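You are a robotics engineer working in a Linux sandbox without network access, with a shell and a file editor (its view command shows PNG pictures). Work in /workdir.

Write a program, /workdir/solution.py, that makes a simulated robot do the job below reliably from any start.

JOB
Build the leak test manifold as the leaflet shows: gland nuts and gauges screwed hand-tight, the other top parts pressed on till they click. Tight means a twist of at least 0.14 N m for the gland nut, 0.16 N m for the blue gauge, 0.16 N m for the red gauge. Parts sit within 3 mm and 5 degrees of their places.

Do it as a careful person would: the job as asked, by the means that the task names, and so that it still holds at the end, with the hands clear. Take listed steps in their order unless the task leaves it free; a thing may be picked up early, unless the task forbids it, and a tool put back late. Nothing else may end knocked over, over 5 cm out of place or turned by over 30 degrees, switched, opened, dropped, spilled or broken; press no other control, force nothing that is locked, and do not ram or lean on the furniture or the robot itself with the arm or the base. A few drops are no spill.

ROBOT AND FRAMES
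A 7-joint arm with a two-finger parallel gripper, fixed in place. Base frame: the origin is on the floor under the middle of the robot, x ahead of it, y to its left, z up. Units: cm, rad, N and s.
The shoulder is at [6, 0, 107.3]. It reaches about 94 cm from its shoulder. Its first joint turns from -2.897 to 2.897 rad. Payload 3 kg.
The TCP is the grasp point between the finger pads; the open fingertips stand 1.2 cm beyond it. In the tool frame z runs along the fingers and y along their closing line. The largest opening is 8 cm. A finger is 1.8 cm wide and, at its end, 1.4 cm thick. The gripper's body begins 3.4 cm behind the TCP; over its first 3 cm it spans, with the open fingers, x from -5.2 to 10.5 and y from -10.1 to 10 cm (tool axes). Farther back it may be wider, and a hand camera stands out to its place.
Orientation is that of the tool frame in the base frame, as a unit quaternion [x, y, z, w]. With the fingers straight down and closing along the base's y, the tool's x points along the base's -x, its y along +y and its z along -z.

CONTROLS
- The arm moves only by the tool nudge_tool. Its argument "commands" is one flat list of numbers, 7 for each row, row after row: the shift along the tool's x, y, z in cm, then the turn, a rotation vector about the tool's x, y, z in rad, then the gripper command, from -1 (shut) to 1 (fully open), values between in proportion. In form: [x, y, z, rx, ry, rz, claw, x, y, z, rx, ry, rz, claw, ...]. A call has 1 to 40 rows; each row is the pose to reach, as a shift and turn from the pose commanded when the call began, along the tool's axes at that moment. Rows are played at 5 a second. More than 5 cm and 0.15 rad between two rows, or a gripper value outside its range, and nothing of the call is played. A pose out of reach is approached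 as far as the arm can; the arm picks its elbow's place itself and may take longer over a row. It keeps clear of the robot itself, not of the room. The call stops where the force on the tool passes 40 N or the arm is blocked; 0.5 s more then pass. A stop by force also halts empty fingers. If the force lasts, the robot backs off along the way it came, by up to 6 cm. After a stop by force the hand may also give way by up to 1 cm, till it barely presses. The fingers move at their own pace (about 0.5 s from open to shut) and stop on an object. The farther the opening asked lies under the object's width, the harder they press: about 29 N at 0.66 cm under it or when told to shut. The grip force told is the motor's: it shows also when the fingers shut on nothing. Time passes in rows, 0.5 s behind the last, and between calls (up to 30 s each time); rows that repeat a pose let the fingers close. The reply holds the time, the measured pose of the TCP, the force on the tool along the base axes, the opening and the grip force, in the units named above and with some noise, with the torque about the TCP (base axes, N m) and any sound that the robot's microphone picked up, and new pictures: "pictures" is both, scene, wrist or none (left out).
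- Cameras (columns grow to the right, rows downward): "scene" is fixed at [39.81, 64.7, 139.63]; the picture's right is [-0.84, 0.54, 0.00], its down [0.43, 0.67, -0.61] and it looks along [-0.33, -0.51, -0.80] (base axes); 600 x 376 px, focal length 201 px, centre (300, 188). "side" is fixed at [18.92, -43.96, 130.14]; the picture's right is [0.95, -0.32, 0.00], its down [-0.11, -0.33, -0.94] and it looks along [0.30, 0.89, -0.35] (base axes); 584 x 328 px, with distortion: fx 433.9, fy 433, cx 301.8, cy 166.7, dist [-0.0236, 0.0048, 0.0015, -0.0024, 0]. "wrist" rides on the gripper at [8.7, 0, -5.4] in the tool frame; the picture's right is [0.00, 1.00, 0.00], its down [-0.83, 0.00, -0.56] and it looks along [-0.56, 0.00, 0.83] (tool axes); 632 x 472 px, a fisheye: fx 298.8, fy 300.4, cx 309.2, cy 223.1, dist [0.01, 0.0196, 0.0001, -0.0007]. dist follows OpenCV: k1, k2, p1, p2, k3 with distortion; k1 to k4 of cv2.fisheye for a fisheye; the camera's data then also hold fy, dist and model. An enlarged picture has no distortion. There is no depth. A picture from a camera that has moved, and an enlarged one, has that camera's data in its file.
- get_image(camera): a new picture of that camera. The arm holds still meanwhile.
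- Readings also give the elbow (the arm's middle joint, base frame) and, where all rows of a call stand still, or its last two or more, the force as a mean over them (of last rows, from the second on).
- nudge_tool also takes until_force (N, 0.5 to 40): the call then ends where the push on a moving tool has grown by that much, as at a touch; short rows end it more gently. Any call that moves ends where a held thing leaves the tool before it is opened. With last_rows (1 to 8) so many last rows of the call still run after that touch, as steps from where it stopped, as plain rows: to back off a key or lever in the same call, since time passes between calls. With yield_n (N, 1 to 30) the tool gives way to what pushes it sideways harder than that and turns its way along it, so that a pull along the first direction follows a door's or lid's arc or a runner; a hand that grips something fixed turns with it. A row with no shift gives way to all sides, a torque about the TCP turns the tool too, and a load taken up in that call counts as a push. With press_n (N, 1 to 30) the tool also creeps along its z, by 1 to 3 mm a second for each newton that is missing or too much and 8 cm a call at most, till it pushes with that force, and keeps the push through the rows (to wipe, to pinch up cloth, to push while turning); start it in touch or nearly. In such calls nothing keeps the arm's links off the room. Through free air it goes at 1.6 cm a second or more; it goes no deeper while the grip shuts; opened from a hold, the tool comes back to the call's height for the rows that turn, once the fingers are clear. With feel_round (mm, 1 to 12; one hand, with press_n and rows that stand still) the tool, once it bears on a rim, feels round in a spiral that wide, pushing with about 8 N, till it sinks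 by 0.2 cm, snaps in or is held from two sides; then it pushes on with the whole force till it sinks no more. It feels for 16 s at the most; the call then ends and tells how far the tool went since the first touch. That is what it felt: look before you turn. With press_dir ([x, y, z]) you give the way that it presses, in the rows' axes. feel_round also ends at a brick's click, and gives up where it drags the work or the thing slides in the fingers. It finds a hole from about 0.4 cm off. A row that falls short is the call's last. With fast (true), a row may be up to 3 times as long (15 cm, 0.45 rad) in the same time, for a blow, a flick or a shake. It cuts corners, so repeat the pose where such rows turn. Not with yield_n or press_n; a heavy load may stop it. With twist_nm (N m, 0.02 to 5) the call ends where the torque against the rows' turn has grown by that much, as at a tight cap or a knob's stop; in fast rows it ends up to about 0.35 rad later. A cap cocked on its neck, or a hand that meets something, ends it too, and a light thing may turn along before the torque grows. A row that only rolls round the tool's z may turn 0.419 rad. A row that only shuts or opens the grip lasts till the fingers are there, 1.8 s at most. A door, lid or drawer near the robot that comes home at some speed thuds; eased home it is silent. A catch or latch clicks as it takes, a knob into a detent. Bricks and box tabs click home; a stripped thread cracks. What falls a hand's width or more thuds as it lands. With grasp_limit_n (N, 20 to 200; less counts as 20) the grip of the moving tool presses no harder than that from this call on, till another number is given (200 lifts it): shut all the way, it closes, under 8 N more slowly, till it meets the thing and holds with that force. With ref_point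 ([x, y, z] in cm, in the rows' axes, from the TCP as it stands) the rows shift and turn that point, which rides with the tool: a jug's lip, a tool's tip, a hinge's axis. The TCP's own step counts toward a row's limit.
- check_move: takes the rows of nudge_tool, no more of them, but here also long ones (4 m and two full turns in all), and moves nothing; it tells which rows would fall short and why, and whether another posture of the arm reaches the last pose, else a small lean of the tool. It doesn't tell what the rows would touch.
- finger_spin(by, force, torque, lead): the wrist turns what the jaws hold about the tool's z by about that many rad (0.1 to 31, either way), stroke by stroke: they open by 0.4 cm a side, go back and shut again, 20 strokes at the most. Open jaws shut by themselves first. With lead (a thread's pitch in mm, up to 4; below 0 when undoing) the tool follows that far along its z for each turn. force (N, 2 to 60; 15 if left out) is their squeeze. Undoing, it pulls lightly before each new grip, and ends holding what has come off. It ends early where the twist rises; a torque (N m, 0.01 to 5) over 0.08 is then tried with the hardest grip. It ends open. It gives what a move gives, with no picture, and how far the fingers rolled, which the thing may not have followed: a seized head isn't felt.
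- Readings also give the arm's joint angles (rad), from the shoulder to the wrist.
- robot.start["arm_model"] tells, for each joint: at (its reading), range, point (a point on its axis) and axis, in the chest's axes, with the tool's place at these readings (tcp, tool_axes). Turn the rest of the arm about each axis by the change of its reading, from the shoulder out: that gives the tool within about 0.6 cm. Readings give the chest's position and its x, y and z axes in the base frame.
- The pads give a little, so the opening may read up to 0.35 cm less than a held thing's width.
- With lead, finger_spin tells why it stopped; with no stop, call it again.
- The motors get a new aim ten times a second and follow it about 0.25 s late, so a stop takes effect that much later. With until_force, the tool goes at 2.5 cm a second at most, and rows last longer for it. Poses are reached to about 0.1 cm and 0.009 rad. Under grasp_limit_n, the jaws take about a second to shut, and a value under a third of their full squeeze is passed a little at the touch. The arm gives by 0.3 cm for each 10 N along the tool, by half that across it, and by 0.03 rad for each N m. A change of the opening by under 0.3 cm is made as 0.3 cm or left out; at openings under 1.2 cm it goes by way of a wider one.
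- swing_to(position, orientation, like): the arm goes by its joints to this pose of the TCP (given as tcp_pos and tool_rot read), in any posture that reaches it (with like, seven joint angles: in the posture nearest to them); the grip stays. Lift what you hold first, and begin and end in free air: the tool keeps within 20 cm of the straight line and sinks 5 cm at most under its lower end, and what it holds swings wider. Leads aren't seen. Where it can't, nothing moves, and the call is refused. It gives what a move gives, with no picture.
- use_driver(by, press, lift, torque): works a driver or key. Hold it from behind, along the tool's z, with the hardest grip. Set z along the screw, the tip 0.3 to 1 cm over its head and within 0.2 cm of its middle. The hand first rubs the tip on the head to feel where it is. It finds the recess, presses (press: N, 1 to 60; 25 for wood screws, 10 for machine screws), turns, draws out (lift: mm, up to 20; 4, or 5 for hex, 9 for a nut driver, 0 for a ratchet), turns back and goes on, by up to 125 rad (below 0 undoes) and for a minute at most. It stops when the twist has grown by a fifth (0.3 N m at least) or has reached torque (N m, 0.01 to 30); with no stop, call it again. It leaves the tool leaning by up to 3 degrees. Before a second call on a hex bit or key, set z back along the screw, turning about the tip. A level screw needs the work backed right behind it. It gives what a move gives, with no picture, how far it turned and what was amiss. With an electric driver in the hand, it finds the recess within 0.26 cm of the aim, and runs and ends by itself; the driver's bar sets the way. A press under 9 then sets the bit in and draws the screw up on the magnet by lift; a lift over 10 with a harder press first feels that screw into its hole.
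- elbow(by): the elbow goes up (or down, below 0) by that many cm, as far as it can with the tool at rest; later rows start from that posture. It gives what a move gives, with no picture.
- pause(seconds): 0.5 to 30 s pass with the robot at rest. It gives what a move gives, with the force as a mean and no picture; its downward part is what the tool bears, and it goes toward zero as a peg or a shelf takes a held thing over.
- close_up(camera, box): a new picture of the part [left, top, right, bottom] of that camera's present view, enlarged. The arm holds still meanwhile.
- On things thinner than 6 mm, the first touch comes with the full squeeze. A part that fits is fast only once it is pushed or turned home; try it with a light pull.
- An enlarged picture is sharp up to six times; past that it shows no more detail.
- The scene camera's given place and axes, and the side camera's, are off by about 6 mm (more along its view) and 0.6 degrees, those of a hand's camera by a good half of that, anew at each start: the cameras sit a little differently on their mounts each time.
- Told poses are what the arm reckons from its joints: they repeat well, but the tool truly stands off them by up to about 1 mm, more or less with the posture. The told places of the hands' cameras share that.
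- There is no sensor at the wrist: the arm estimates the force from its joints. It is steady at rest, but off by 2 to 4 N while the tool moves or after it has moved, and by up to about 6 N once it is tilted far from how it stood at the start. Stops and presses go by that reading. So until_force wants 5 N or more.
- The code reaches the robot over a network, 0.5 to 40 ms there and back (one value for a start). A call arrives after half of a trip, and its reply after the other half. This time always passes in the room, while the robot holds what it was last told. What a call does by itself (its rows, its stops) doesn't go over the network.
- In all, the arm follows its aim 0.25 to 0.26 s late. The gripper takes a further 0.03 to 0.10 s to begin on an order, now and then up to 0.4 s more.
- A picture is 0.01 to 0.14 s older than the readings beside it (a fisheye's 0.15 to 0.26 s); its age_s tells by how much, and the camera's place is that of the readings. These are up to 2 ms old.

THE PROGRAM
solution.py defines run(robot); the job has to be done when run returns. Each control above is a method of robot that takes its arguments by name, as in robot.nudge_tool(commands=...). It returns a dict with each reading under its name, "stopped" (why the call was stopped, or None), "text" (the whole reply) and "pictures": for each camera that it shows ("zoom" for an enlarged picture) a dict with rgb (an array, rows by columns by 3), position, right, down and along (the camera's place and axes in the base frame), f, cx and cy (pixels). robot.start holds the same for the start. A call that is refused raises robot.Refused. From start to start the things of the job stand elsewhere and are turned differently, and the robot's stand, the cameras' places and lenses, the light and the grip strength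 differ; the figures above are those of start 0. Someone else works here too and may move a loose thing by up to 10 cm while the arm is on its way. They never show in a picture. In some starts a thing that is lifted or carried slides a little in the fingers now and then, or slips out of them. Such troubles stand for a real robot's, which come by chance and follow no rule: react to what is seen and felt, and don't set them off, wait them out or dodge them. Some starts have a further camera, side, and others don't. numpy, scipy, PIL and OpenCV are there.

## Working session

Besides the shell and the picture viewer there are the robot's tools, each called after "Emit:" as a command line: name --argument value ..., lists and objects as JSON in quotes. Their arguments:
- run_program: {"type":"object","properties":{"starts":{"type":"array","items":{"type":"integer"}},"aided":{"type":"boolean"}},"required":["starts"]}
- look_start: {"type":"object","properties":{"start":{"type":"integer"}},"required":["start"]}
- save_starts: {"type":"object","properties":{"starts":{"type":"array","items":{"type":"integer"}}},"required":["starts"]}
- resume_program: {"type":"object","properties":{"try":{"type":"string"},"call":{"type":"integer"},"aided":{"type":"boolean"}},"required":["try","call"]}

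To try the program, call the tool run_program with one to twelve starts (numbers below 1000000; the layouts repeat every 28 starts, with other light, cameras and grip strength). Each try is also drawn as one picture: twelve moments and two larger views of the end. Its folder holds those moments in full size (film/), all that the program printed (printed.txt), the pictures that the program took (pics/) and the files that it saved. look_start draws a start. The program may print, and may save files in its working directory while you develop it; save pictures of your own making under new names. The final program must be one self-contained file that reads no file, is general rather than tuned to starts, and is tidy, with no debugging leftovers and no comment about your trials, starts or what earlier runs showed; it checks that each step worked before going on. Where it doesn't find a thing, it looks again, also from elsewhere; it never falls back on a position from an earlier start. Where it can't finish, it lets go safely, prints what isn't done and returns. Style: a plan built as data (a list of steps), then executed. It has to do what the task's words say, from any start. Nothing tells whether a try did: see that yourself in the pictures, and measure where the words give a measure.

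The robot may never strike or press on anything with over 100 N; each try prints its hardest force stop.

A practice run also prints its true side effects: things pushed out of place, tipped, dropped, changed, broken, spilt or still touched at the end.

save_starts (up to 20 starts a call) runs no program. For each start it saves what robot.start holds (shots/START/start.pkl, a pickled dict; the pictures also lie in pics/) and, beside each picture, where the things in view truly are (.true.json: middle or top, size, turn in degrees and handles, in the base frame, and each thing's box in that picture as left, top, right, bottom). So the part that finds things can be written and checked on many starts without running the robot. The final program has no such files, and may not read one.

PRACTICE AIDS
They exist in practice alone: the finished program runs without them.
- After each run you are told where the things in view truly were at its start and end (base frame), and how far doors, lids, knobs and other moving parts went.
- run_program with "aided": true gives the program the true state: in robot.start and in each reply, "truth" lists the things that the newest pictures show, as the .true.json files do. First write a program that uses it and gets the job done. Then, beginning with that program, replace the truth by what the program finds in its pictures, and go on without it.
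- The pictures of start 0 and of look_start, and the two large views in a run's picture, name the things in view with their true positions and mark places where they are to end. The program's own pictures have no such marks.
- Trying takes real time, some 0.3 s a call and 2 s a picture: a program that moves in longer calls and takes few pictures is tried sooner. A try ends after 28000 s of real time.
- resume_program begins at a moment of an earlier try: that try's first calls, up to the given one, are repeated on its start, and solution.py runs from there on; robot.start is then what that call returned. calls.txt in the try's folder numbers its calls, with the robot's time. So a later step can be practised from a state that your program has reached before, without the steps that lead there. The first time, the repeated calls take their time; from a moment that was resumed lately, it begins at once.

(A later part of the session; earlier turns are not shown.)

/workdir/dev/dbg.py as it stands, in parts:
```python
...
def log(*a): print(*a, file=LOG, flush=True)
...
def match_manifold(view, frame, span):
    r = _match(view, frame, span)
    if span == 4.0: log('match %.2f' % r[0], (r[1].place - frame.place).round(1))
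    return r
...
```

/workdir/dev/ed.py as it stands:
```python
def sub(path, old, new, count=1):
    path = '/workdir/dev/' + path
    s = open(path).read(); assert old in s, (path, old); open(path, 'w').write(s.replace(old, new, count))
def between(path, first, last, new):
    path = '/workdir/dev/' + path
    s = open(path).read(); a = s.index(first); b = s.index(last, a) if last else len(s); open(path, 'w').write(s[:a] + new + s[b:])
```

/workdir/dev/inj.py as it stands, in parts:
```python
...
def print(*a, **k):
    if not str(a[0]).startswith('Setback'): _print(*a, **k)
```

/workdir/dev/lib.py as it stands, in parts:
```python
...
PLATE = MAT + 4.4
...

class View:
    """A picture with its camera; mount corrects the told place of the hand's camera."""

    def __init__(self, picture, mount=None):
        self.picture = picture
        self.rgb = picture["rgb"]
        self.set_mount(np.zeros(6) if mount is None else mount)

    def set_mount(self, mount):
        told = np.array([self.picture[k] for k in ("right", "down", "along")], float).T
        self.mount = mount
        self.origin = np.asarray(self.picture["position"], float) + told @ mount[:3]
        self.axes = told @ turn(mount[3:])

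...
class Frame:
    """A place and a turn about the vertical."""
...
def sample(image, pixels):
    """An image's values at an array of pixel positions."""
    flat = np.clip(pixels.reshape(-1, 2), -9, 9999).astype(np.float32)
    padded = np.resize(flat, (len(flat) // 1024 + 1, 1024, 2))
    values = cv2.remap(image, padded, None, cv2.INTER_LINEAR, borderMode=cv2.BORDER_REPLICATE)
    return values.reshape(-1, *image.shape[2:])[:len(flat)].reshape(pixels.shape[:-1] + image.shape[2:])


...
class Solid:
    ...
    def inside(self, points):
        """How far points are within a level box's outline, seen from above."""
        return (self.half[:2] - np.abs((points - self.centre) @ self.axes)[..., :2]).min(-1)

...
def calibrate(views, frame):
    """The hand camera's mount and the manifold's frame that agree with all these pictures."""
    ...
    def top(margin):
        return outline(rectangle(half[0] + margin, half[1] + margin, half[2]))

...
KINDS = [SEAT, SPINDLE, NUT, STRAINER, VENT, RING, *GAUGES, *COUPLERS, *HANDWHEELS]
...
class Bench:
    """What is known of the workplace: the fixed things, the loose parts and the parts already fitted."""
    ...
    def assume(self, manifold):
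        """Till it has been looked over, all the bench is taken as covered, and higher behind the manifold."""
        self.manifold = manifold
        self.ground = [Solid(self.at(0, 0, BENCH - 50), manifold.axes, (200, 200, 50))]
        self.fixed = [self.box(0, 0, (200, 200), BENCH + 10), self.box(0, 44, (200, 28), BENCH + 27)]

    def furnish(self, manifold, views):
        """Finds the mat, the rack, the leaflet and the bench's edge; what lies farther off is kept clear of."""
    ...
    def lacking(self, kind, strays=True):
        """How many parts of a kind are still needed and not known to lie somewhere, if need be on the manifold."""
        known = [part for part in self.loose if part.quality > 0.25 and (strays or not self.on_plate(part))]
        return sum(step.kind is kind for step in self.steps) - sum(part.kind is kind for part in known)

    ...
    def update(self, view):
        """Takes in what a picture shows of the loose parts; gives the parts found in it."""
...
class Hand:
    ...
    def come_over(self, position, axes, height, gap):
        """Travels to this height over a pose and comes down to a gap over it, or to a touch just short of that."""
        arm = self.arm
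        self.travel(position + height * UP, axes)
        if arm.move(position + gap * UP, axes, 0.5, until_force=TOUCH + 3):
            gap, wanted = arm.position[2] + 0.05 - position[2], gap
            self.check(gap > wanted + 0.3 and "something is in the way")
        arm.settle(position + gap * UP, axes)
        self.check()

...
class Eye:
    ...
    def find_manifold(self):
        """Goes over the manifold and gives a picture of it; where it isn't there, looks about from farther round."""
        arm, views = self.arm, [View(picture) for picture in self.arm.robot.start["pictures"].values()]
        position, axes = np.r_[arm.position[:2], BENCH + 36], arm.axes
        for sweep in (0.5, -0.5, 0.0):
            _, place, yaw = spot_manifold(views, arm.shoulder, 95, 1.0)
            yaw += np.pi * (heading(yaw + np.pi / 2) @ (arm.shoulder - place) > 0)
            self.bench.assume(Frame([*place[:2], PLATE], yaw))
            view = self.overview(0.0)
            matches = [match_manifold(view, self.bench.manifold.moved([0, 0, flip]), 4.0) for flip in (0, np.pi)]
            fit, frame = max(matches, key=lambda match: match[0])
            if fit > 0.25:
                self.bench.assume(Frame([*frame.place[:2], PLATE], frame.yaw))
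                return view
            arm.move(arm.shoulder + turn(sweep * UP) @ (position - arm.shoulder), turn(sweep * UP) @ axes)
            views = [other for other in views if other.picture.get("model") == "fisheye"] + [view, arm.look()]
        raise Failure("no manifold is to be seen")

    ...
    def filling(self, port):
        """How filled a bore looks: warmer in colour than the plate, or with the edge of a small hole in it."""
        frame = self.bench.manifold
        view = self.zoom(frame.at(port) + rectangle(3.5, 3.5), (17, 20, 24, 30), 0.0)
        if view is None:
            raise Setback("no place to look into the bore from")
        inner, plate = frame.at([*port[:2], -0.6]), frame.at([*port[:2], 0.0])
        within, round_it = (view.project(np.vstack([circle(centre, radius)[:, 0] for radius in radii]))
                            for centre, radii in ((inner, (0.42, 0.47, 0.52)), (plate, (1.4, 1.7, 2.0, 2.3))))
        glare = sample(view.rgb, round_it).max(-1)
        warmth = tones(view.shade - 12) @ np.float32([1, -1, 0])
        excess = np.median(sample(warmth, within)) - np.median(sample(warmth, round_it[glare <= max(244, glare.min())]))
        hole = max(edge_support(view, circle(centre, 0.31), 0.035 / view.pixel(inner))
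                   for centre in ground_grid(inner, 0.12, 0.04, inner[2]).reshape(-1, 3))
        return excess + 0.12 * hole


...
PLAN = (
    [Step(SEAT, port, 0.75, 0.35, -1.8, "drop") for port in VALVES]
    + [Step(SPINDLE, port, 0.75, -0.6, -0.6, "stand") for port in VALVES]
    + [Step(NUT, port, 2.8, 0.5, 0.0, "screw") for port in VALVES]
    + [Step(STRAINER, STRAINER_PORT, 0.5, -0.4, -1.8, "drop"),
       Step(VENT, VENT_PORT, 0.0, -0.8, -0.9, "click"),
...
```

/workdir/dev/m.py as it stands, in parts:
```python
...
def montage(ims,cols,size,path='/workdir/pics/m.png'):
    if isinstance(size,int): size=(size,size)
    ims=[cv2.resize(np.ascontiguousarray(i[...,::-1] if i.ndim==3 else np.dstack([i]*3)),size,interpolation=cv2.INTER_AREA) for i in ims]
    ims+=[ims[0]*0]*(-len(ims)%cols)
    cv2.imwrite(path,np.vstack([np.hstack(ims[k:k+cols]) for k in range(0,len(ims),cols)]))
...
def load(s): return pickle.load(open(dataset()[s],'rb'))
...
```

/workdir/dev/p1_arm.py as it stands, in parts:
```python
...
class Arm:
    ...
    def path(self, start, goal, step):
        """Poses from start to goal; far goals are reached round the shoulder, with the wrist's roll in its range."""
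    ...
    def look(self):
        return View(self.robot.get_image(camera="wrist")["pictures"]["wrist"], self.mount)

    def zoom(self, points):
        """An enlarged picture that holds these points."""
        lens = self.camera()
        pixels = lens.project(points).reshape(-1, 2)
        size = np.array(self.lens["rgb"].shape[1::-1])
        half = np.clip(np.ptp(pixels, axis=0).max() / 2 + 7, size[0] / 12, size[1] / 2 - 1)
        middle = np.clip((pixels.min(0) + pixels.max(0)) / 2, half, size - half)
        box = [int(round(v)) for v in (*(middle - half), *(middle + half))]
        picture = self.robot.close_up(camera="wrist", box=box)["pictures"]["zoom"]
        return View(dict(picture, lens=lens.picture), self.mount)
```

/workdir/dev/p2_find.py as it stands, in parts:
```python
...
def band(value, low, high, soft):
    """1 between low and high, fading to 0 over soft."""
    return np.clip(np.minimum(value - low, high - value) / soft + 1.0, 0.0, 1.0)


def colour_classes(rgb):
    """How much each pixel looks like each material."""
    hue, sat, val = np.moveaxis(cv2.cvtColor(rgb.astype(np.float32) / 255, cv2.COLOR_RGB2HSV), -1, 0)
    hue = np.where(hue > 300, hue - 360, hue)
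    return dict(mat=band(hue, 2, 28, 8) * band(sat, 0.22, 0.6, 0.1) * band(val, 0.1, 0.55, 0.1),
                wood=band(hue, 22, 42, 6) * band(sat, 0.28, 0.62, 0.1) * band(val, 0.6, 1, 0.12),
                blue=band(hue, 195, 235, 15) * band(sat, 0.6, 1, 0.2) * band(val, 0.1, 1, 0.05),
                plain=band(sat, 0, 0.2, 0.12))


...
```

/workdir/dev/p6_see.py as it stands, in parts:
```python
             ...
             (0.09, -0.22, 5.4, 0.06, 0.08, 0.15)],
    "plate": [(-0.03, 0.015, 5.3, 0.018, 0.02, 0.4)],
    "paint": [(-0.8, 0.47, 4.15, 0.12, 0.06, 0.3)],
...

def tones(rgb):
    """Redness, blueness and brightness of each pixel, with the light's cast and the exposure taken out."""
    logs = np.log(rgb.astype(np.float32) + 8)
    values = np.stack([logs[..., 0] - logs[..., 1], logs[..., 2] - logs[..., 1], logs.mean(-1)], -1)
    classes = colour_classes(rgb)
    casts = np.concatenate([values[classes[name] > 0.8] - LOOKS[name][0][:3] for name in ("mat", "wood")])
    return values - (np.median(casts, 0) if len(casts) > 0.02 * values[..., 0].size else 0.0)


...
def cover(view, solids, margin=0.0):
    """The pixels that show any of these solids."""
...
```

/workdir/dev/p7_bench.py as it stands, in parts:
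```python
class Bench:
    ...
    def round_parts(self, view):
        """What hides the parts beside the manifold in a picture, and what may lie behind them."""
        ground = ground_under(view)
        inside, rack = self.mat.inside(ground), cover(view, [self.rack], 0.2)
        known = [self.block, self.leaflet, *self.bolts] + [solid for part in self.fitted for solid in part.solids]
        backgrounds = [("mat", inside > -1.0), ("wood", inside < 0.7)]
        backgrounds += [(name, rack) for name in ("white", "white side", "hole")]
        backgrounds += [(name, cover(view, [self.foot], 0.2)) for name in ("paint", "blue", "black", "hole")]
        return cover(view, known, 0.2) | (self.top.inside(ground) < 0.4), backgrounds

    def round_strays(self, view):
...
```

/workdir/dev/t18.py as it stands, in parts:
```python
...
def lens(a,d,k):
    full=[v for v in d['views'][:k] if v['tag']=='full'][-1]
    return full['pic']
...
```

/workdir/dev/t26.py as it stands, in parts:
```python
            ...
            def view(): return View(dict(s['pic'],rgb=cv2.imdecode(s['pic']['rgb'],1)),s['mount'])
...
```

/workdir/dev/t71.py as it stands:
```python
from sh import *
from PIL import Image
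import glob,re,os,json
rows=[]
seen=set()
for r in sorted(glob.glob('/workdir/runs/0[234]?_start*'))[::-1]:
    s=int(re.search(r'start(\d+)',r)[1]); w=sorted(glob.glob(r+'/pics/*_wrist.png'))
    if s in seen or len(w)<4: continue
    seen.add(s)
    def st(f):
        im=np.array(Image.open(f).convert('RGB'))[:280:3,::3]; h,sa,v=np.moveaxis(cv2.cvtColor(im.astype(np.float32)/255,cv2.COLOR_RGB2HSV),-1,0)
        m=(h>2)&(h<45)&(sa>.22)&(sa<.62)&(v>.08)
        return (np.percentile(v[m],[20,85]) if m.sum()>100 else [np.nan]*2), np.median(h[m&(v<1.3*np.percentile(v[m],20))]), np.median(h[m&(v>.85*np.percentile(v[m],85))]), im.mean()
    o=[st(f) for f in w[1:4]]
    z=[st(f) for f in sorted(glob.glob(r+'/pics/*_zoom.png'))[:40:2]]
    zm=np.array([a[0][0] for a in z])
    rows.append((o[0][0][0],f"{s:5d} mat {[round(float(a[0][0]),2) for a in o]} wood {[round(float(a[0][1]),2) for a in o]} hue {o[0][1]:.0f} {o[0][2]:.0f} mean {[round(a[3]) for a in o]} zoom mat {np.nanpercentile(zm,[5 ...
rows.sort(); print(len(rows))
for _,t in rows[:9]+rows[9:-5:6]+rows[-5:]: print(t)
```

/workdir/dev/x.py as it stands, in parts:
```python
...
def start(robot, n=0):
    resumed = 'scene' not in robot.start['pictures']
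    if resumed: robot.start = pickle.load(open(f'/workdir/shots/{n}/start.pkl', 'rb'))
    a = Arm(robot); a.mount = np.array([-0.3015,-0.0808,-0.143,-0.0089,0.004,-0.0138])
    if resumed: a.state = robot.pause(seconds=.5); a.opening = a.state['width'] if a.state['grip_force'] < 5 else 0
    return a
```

```bash
cd /workdir/dev && python - <<'EOF'
from ed import *
sub('t71.py',"        return (np.percentile","        if m.sum()<100: return [np.nan]*2,0,0,0\n        return (np.percentile")
EOF
python t71.py 2>&1 | tail -32 | cut -c1-170
```

```text
58
 2031 mat [0.15, 0.16, 0.15] wood [0.4, 0.42, 0.45] hue 19 32 mean [61, 59, 55] zoom mat [0.09 0.15 0.34]
   47 mat [0.23, 0.24, 0.21] wood [0.67, 0.63, 0.67] hue 20 35 mean [99, 89, 84] zoom mat [0.16 0.24 0.62]
 2032 mat [0.24, 0.27, 0.26] wood [0.63, 0.67, 0.76] hue 17 34 mean [98, 96, 99] zoom mat [0.19 0.29 0.38]
 2024 mat [0.26, 0.31, 0.28] wood [0.69, 0.78, 0.77] hue 21 35 mean [104, 111, 104] zoom mat [0.23 0.3  0.72]
    9 mat [0.27, 0.32, 0.29] wood [0.73, 0.8, 0.85] hue 19 36 mean [115, 118, 117] zoom mat [0.16 0.29 0.44]
   15 mat [0.27, 0.25, 0.29] wood [0.68, 0.64, 0.8] hue 19 36 mean [110, 94, 108] zoom mat [0.15 0.25 0.39]
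   19 mat [0.27, 0.32, 0.29] wood [0.75, 0.8, 0.84] hue 19 34 mean [113, 117, 107] zoom mat [0.14 0.25 0.34]
   20 mat [0.27, 0.26, 0.27] wood [0.73, 0.69, 0.8] hue 19 34 mean [109, 98, 102] zoom mat [0.24 0.32 0.41]
   31 mat [0.27, 0.34, 0.29] wood [0.69, 0.82, 0.83] hue 21 35 mean [108, 120, 108] zoom mat [0.17 0.3  0.38]
    5 mat [0.27, 0.29, 0.3] wood [0.78, 0.71, 0.81] hue 20 33 mean [106, 105, 102] zoom mat [0.22 0.29 0.57]
 2027 mat [0.29, 0.28, 0.31] wood [0.71, 0.78, 0.8] hue 21 35 mean [115, 109, 107] zoom mat [0.17 0.26 0.68]
   39 mat [0.3, 0.33, 0.34] wood [0.76, 0.92, 0.86] hue 21 37 mean [125, 131, 120] zoom mat [0.2  0.28 0.39]
   58 mat [0.31, 0.27, 0.32] wood [0.76, 0.78, 0.78] hue 20 35 mean [116, 111, 104] zoom mat [0.22 0.28 0.61]
   60 mat [0.32, 0.32, 0.31] wood [0.85, 0.84, 0.89] hue 18 33 mean [130, 120, 113] zoom mat [0.21 0.31 0.36]
    8 mat [0.33, 0.29, 0.32] wood [0.83, 0.73, 0.85] hue 20 35 mean [127, 104, 114] zoom mat [0.23 0.34 0.67]
   13 mat [0.34, 0.32, 0.36] wood [0.83, 0.89, 0.9] hue 20 34 mean [127, 123, 116] zoom mat [0.18 0.31 0.41]
    4 mat [0.35, 0.27, 0.32] wood [0.9, 0.7, 0.9] hue 19 33 mean [134, 98, 114] zoom mat [0.15 0.23 0.51]
   36 mat [0.35, 0.38, 0.34] wood [0.89, 0.91, 0.93] hue 20 34 mean [133, 130, 124] zoom mat [0.22 0.29 0.37]
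   51 mat [0.35, 0.29, 0.36] wood [0.94, 0.72, 0.95] hue 20 35 mean [130, 104, 118] zoom mat [0.25 0.3  0.4 ]
 2029 mat [0.35, 0.36, 0.36] wood [0.84, 0.98, 0.9] hue 20 34 mean [127, 135, 116] zoom mat [0.25 0.33 0.45]
   23 mat [0.36, 0.33, 0.36] wood [0.92, 0.84, 0.93] hue 20 34 mean [129, 119, 115] zoom mat [0.22 0.3  0.87]
 2023 mat [0.37, 0.33, 0.39] wood [0.99, 0.89, 1.0] hue 19 33 mean [139, 119, 132] zoom mat [0.25 0.33 0.71]
```

Emit:
save_starts --starts '[3000,3001,3002,3003,3004,3005,3006,3007,3008,3009,3010,3011,3012,3013,3014,3015,3016,3017,3018,2031]'

```text
shots/3000: start.pkl, pics/000_scene.true.json, pics/000_wrist.true.json, pics/000_side.true.json
shots/3001: start.pkl, pics/000_scene.true.json, pics/000_wrist.true.json, pics/000_side.true.json
shots/3002: start.pkl, pics/000_scene.true.json, pics/000_wrist.true.json, pics/000_side.true.json
shots/3003: start.pkl, pics/000_scene.true.json, pics/000_wrist.true.json, pics/000_side.true.json
shots/3004: start.pkl, pics/000_scene.true.json, pics/000_wrist.true.json, pics/000_side.true.json
shots/3005: start.pkl, pics/000_scene.true.json, pics/000_wrist.true.json, pics/000_side.true.json
shots/3006: start.pkl, pics/000_scene.true.json, pics/000_wrist.true.json, pics/000_side.true.json
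shots/3007: start.pkl, pics/000_scene.true.json, pics/000_wrist.true.json, pics/000_side.true.json
shots/3008: start.pkl, pics/000_scene.true.json, pics/000_wrist.true.json, pics/000_side.true.json
shots/3009: start.pkl, pics/000_scene.true.json, pics/000_wrist.true.json, pics/000_side.true.json
shots/3010: start.pkl, pics/000_scene.true.json, pics/000_wrist.true.json, pics/000_side.true.json
shots/3011: start.pkl, pics/000_scene.true.json, pics/000_wrist.true.json, pics/000_side.true.json
shots/3012: start.pkl, pics/000_scene.true.json, pics/000_wrist.true.json, pics/000_side.true.json
shots/3013: start.pkl, pics/000_scene.true.json, pics/000_wrist.true.json, pics/000_side.true.json
shots/3014: start.pkl, pics/000_scene.true.json, pics/000_wrist.true.json, pics/000_side.true.json
shots/3015: start.pkl, pics/000_scene.true.json, pics/000_wrist.true.json, pics/000_side.true.json
shots/3016: start.pkl, pics/000_scene.true.json, pics/000_wrist.true.json, pics/000_side.true.json
shots/3017: start.pkl, pics/000_scene.true.json, pics/000_wrist.true.json, pics/000_side.true.json
shots/3018: start.pkl, pics/000_scene.true.json, pics/000_wrist.true.json, pics/000_side.true.json
shots/2031: start.pkl, pics/000_scene.true.json, pics/000_wrist.true.json, pics/000_side.true.json
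```

Emit:
save_starts --starts '[3019,3020,3021,3022,3023,3024,3025,3026,3027,3028,3029,3030,3031,3032,3033,3034,3035,3036,3037,3038]'

```text
shots/3019: start.pkl, pics/000_scene.true.json, pics/000_wrist.true.json, pics/000_side.true.json
shots/3020: start.pkl, pics/000_scene.true.json, pics/000_wrist.true.json, pics/000_side.true.json
shots/3021: start.pkl, pics/000_scene.true.json, pics/000_wrist.true.json, pics/000_side.true.json
shots/3022: start.pkl, pics/000_scene.true.json, pics/000_wrist.true.json, pics/000_side.true.json
shots/3023: start.pkl, pics/000_scene.true.json, pics/000_wrist.true.json, pics/000_side.true.json
shots/3024: start.pkl, pics/000_scene.true.json, pics/000_wrist.true.json, pics/000_side.true.json
shots/3025: start.pkl, pics/000_scene.true.json, pics/000_wrist.true.json, pics/000_side.true.json
shots/3026: start.pkl, pics/000_scene.true.json, pics/000_wrist.true.json, pics/000_side.true.json
shots/3027: start.pkl, pics/000_scene.true.json, pics/000_wrist.true.json, pics/000_side.true.json
shots/3028: start.pkl, pics/000_scene.true.json, pics/000_wrist.true.json, pics/000_side.true.json
shots/3029: start.pkl, pics/000_scene.true.json, pics/000_wrist.true.json, pics/000_side.true.json
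shots/3030: start.pkl, pics/000_scene.true.json, pics/000_wrist.true.json, pics/000_side.true.json
shots/3031: start.pkl, pics/000_scene.true.json, pics/000_wrist.true.json, pics/000_side.true.json
shots/3032: start.pkl, pics/000_scene.true.json, pics/000_wrist.true.json, pics/000_side.true.json
shots/3033: start.pkl, pics/000_scene.true.json, pics/000_wrist.true.json, pics/000_side.true.json
shots/3034: start.pkl, pics/000_scene.true.json, pics/000_wrist.true.json, pics/000_side.true.json
shots/3035: start.pkl, pics/000_scene.true.json, pics/000_wrist.true.json, pics/000_side.true.json
shots/3036: start.pkl, pics/000_scene.true.json, pics/000_wrist.true.json, pics/000_side.true.json
shots/3037: start.pkl, pics/000_scene.true.json, pics/000_wrist.true.json, pics/000_side.true.json
shots/3038: start.pkl, pics/000_scene.true.json, pics/000_wrist.true.json, pics/000_side.true.json
```

Emit:
save_starts --starts '[3039,3040,3041,3042,3043,3044,3045,3046,3047,3048,3049,3050,3051,3052,3053,3054,3055,3056,3057,3058]'

```text
shots/3039: start.pkl, pics/000_scene.true.json, pics/000_wrist.true.json, pics/000_side.true.json
shots/3040: start.pkl, pics/000_scene.true.json, pics/000_wrist.true.json, pics/000_side.true.json
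shots/3041: start.pkl, pics/000_scene.true.json, pics/000_wrist.true.json, pics/000_side.true.json
shots/3042: start.pkl, pics/000_scene.true.json, pics/000_wrist.true.json, pics/000_side.true.json
shots/3043: start.pkl, pics/000_scene.true.json, pics/000_wrist.true.json, pics/000_side.true.json
shots/3044: start.pkl, pics/000_scene.true.json, pics/000_wrist.true.json, pics/000_side.true.json
shots/3045: start.pkl, pics/000_scene.true.json, pics/000_wrist.true.json, pics/000_side.true.json
shots/3046: start.pkl, pics/000_scene.true.json, pics/000_wrist.true.json, pics/000_side.true.json
shots/3047: start.pkl, pics/000_scene.true.json, pics/000_wrist.true.json, pics/000_side.true.json
shots/3048: start.pkl, pics/000_scene.true.json, pics/000_wrist.true.json, pics/000_side.true.json
shots/3049: start.pkl, pics/000_scene.true.json, pics/000_wrist.true.json, pics/000_side.true.json
shots/3050: start.pkl, pics/000_scene.true.json, pics/000_wrist.true.json, pics/000_side.true.json
shots/3051: start.pkl, pics/000_scene.true.json, pics/000_wrist.true.json, pics/000_side.true.json
shots/3052: start.pkl, pics/000_scene.true.json, pics/000_wrist.true.json, pics/000_side.true.json
shots/3053: start.pkl, pics/000_scene.true.json, pics/000_wrist.true.json, pics/000_side.true.json
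shots/3054: start.pkl, pics/000_scene.true.json, pics/000_wrist.true.json, pics/000_side.true.json
shots/3055: start.pkl, pics/000_scene.true.json, pics/000_wrist.true.json, pics/000_side.true.json
shots/3056: start.pkl, pics/000_scene.true.json, pics/000_wrist.true.json, pics/000_side.true.json
shots/3057: start.pkl, pics/000_scene.true.json, pics/000_wrist.true.json, pics/000_side.true.json
shots/3058: start.pkl, pics/000_scene.true.json, pics/000_wrist.true.json, pics/000_side.true.json
```

Emit:
save_starts --starts '[3059,3060,3061,3062,3063,3064,3065,3066,3067,3068,3069,3070,3071,3072,3073,3074,3075,3076,3077,3078]'

```text
shots/3059: start.pkl, pics/000_scene.true.json, pics/000_wrist.true.json, pics/000_side.true.json
shots/3060: start.pkl, pics/000_scene.true.json, pics/000_wrist.true.json, pics/000_side.true.json
shots/3061: start.pkl, pics/000_scene.true.json, pics/000_wrist.true.json, pics/000_side.true.json
shots/3062: start.pkl, pics/000_scene.true.json, pics/000_wrist.true.json, pics/000_side.true.json
shots/3063: start.pkl, pics/000_scene.true.json, pics/000_wrist.true.json, pics/000_side.true.json
shots/3064: start.pkl, pics/000_scene.true.json, pics/000_wrist.true.json, pics/000_side.true.json
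shots/3065: start.pkl, pics/000_scene.true.json, pics/000_wrist.true.json, pics/000_side.true.json
shots/3066: start.pkl, pics/000_scene.true.json, pics/000_wrist.true.json, pics/000_side.true.json
shots/3067: start.pkl, pics/000_scene.true.json, pics/000_wrist.true.json, pics/000_side.true.json
shots/3068: start.pkl, pics/000_scene.true.json, pics/000_wrist.true.json, pics/000_side.true.json
shots/3069: start.pkl, pics/000_scene.true.json, pics/000_wrist.true.json, pics/000_side.true.json
shots/3070: start.pkl, pics/000_scene.true.json, pics/000_wrist.true.json, pics/000_side.true.json
shots/3071: start.pkl, pics/000_scene.true.json, pics/000_wrist.true.json, pics/000_side.true.json
shots/3072: start.pkl, pics/000_scene.true.json, pics/000_wrist.true.json, pics/000_side.true.json
shots/3073: start.pkl, pics/000_scene.true.json, pics/000_wrist.true.json, pics/000_side.true.json
shots/3074: start.pkl, pics/000_scene.true.json, pics/000_wrist.true.json, pics/000_side.true.json
shots/3075: start.pkl, pics/000_scene.true.json, pics/000_wrist.true.json, pics/000_side.true.json
shots/3076: start.pkl, pics/000_scene.true.json, pics/000_wrist.true.json, pics/000_side.true.json
shots/3077: start.pkl, pics/000_scene.true.json, pics/000_wrist.true.json, pics/000_side.true.json
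shots/3078: start.pkl, pics/000_scene.true.json, pics/000_wrist.true.json, pics/000_side.true.json
```

Emit:
save_starts --starts '[3079,3080,3081,3082,3083,3084,3085,3086,3087,3088,3089,3090,3091,3092,3093,3094,3095,3096,3097,3098]'

```text
shots/3079: start.pkl, pics/000_scene.true.json, pics/000_wrist.true.json, pics/000_side.true.json
shots/3080: start.pkl, pics/000_scene.true.json, pics/000_wrist.true.json, pics/000_side.true.json
shots/3081: start.pkl, pics/000_scene.true.json, pics/000_wrist.true.json, pics/000_side.true.json
shots/3082: start.pkl, pics/000_scene.true.json, pics/000_wrist.true.json, pics/000_side.true.json
shots/3083: start.pkl, pics/000_scene.true.json, pics/000_wrist.true.json, pics/000_side.true.json
shots/3084: start.pkl, pics/000_scene.true.json, pics/000_wrist.true.json, pics/000_side.true.json
shots/3085: start.pkl, pics/000_scene.true.json, pics/000_wrist.true.json, pics/000_side.true.json
shots/3086: start.pkl, pics/000_scene.true.json, pics/000_wrist.true.json, pics/000_side.true.json
shots/3087: start.pkl, pics/000_scene.true.json, pics/000_wrist.true.json, pics/000_side.true.json
shots/3088: start.pkl, pics/000_scene.true.json, pics/000_wrist.true.json, pics/000_side.true.json
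shots/3089: start.pkl, pics/000_scene.true.json, pics/000_wrist.true.json, pics/000_side.true.json
shots/3090: start.pkl, pics/000_scene.true.json, pics/000_wrist.true.json, pics/000_side.true.json
shots/3091: start.pkl, pics/000_scene.true.json, pics/000_wrist.true.json, pics/000_side.true.json
shots/3092: start.pkl, pics/000_scene.true.json, pics/000_wrist.true.json, pics/000_side.true.json
shots/3093: start.pkl, pics/000_scene.true.json, pics/000_wrist.true.json, pics/000_side.true.json
shots/3094: start.pkl, pics/000_scene.true.json, pics/000_wrist.true.json, pics/000_side.true.json
shots/3095: start.pkl, pics/000_scene.true.json, pics/000_wrist.true.json, pics/000_side.true.json
shots/3096: start.pkl, pics/000_scene.true.json, pics/000_wrist.true.json, pics/000_side.true.json
shots/3097: start.pkl, pics/000_scene.true.json, pics/000_wrist.true.json, pics/000_side.true.json
shots/3098: start.pkl, pics/000_scene.true.json, pics/000_wrist.true.json, pics/000_side.true.json
```

```bash
cd /workdir/dev; rm -f ../pics/m.png; cat > t72.py <<'EOF'
from sh import *
from PIL import Image
import glob,os
S=sorted(int(os.path.basename(p)) for p in glob.glob('/workdir/shots/*'))
R={}
for s in S:
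    r={}
    for c in ('wrist','scene','side'):
        f=f'/workdir/shots/{s}/pics/000_{c}.png'
        if not os.path.exists(f): continue
        im=np.array(Image.open(f).convert('RGB')).astype(np.float32)
        r[c]=im.mean()
        if c=='wrist':
            b=im[440:465,250:380]; r['body']=b.mean(); l=np.log(b.mean((0,1))); r['rg']=l[0]-l[1]; r['bg']=l[2]-l[1]
            g=b.mean(-1); r['noise']=np.std(g-cv2.GaussianBlur(g,(0,0),2))/g.mean()
            e=im[380:465,300:330].mean((1,2)); r['sharp']=np.abs(np.diff(im[250:420,60:570].mean(-1),axis=1)).flatten(); r['sharp']=np.percentile(r['sharp'],99.8)/r['body']
    R[s]=r
print(len(R))
for k in ('wrist','body','rg','bg','noise','sharp','scene','side'):
    v=sorted((r[k],s) for s,r in R.items() if k in r); f=lambda x:' '.join('%d:%.3g'%(s,a) for a,s in x)
    print(k,f(v[:7]),'| med %.3g |'%v[len(v)//2][0],f(v[-7:]))
pickle.dump(R,open('photo.pkl','wb'))
v=sorted(R,key=lambda s:R[s]['wrist'])
montage([np.array(Image.open(f'/workdir/shots/{s}/pics/000_wrist.png').convert('RGB')) for s in v[:6]+v[-6:]],6,(210,157))
EOF
python t72.py
```

```text
188
wrist 2031:58 1050:63.6 3061:83.3 3078:85.7 1042:89.3 3012:89.9 1022:90.7 | med 111 | 1039:132 1025:133 3040:135 3013:135 3024:137 1020:139 1014:145
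body 1050:55.8 2031:80.7 3091:86.3 12:87 3003:87.9 3074:91.2 1010:96.7 | med 142 | 3075:181 3051:182 3024:184 3040:188 1032:191 21:202 3071:210
rg 3056:-0.0606 3051:-0.0553 3093:-0.0514 0:-0.0505 3082:-0.0488 1008:-0.0487 3002:-0.0484 | med 0.00883 | 3026:0.121 3072:0.14 30:0.14 3027:0.143 1041:0.207 3017:0.209 1010:0.263
bg 1010:-0.313 30:-0.291 1041:-0.275 3017:-0.265 3072:-0.217 3027:-0.213 3026:-0.189 | med -0.0487 | 3084:0.00284 3024:0.00681 9:0.011 1048:0.0117 3076:0.0151 3056:0.0166 3075:0.0274
noise 1032:0.0036 3006:0.00379 3042:0.00383 3065:0.00393 3075:0.00423 1049:0.00468 3030:0.0048 | med 0.0166 | 15:0.132 3074:0.141 3009:0.145 1041:0.148 3053:0.165 3017:0.229 24:0.241
sharp 26:0.251 1026:0.252 3051:0.256 3089:0.266 3076:0.294 3082:0.304 1027:0.305 | med 0.501 | 1056:0.875 1013:0.88 1023:0.899 1041:0.899 3072:0.998 3017:1.2 12:1.26
scene 3064:85.8 3001:88.7 14:99.7 18:100 1062:101 3015:102 3095:102 | med 118 | 1031:136 1061:136 1060:138 2:141 1009:142 3007:151 11:199
side 3:95.2 5:97.8 1056:102 3015:103 3049:103 3039:105 3073:107 | med 119 | 3096:141 2031:143 3001:144 3040:145 3022:145 3004:146 1009:149
```

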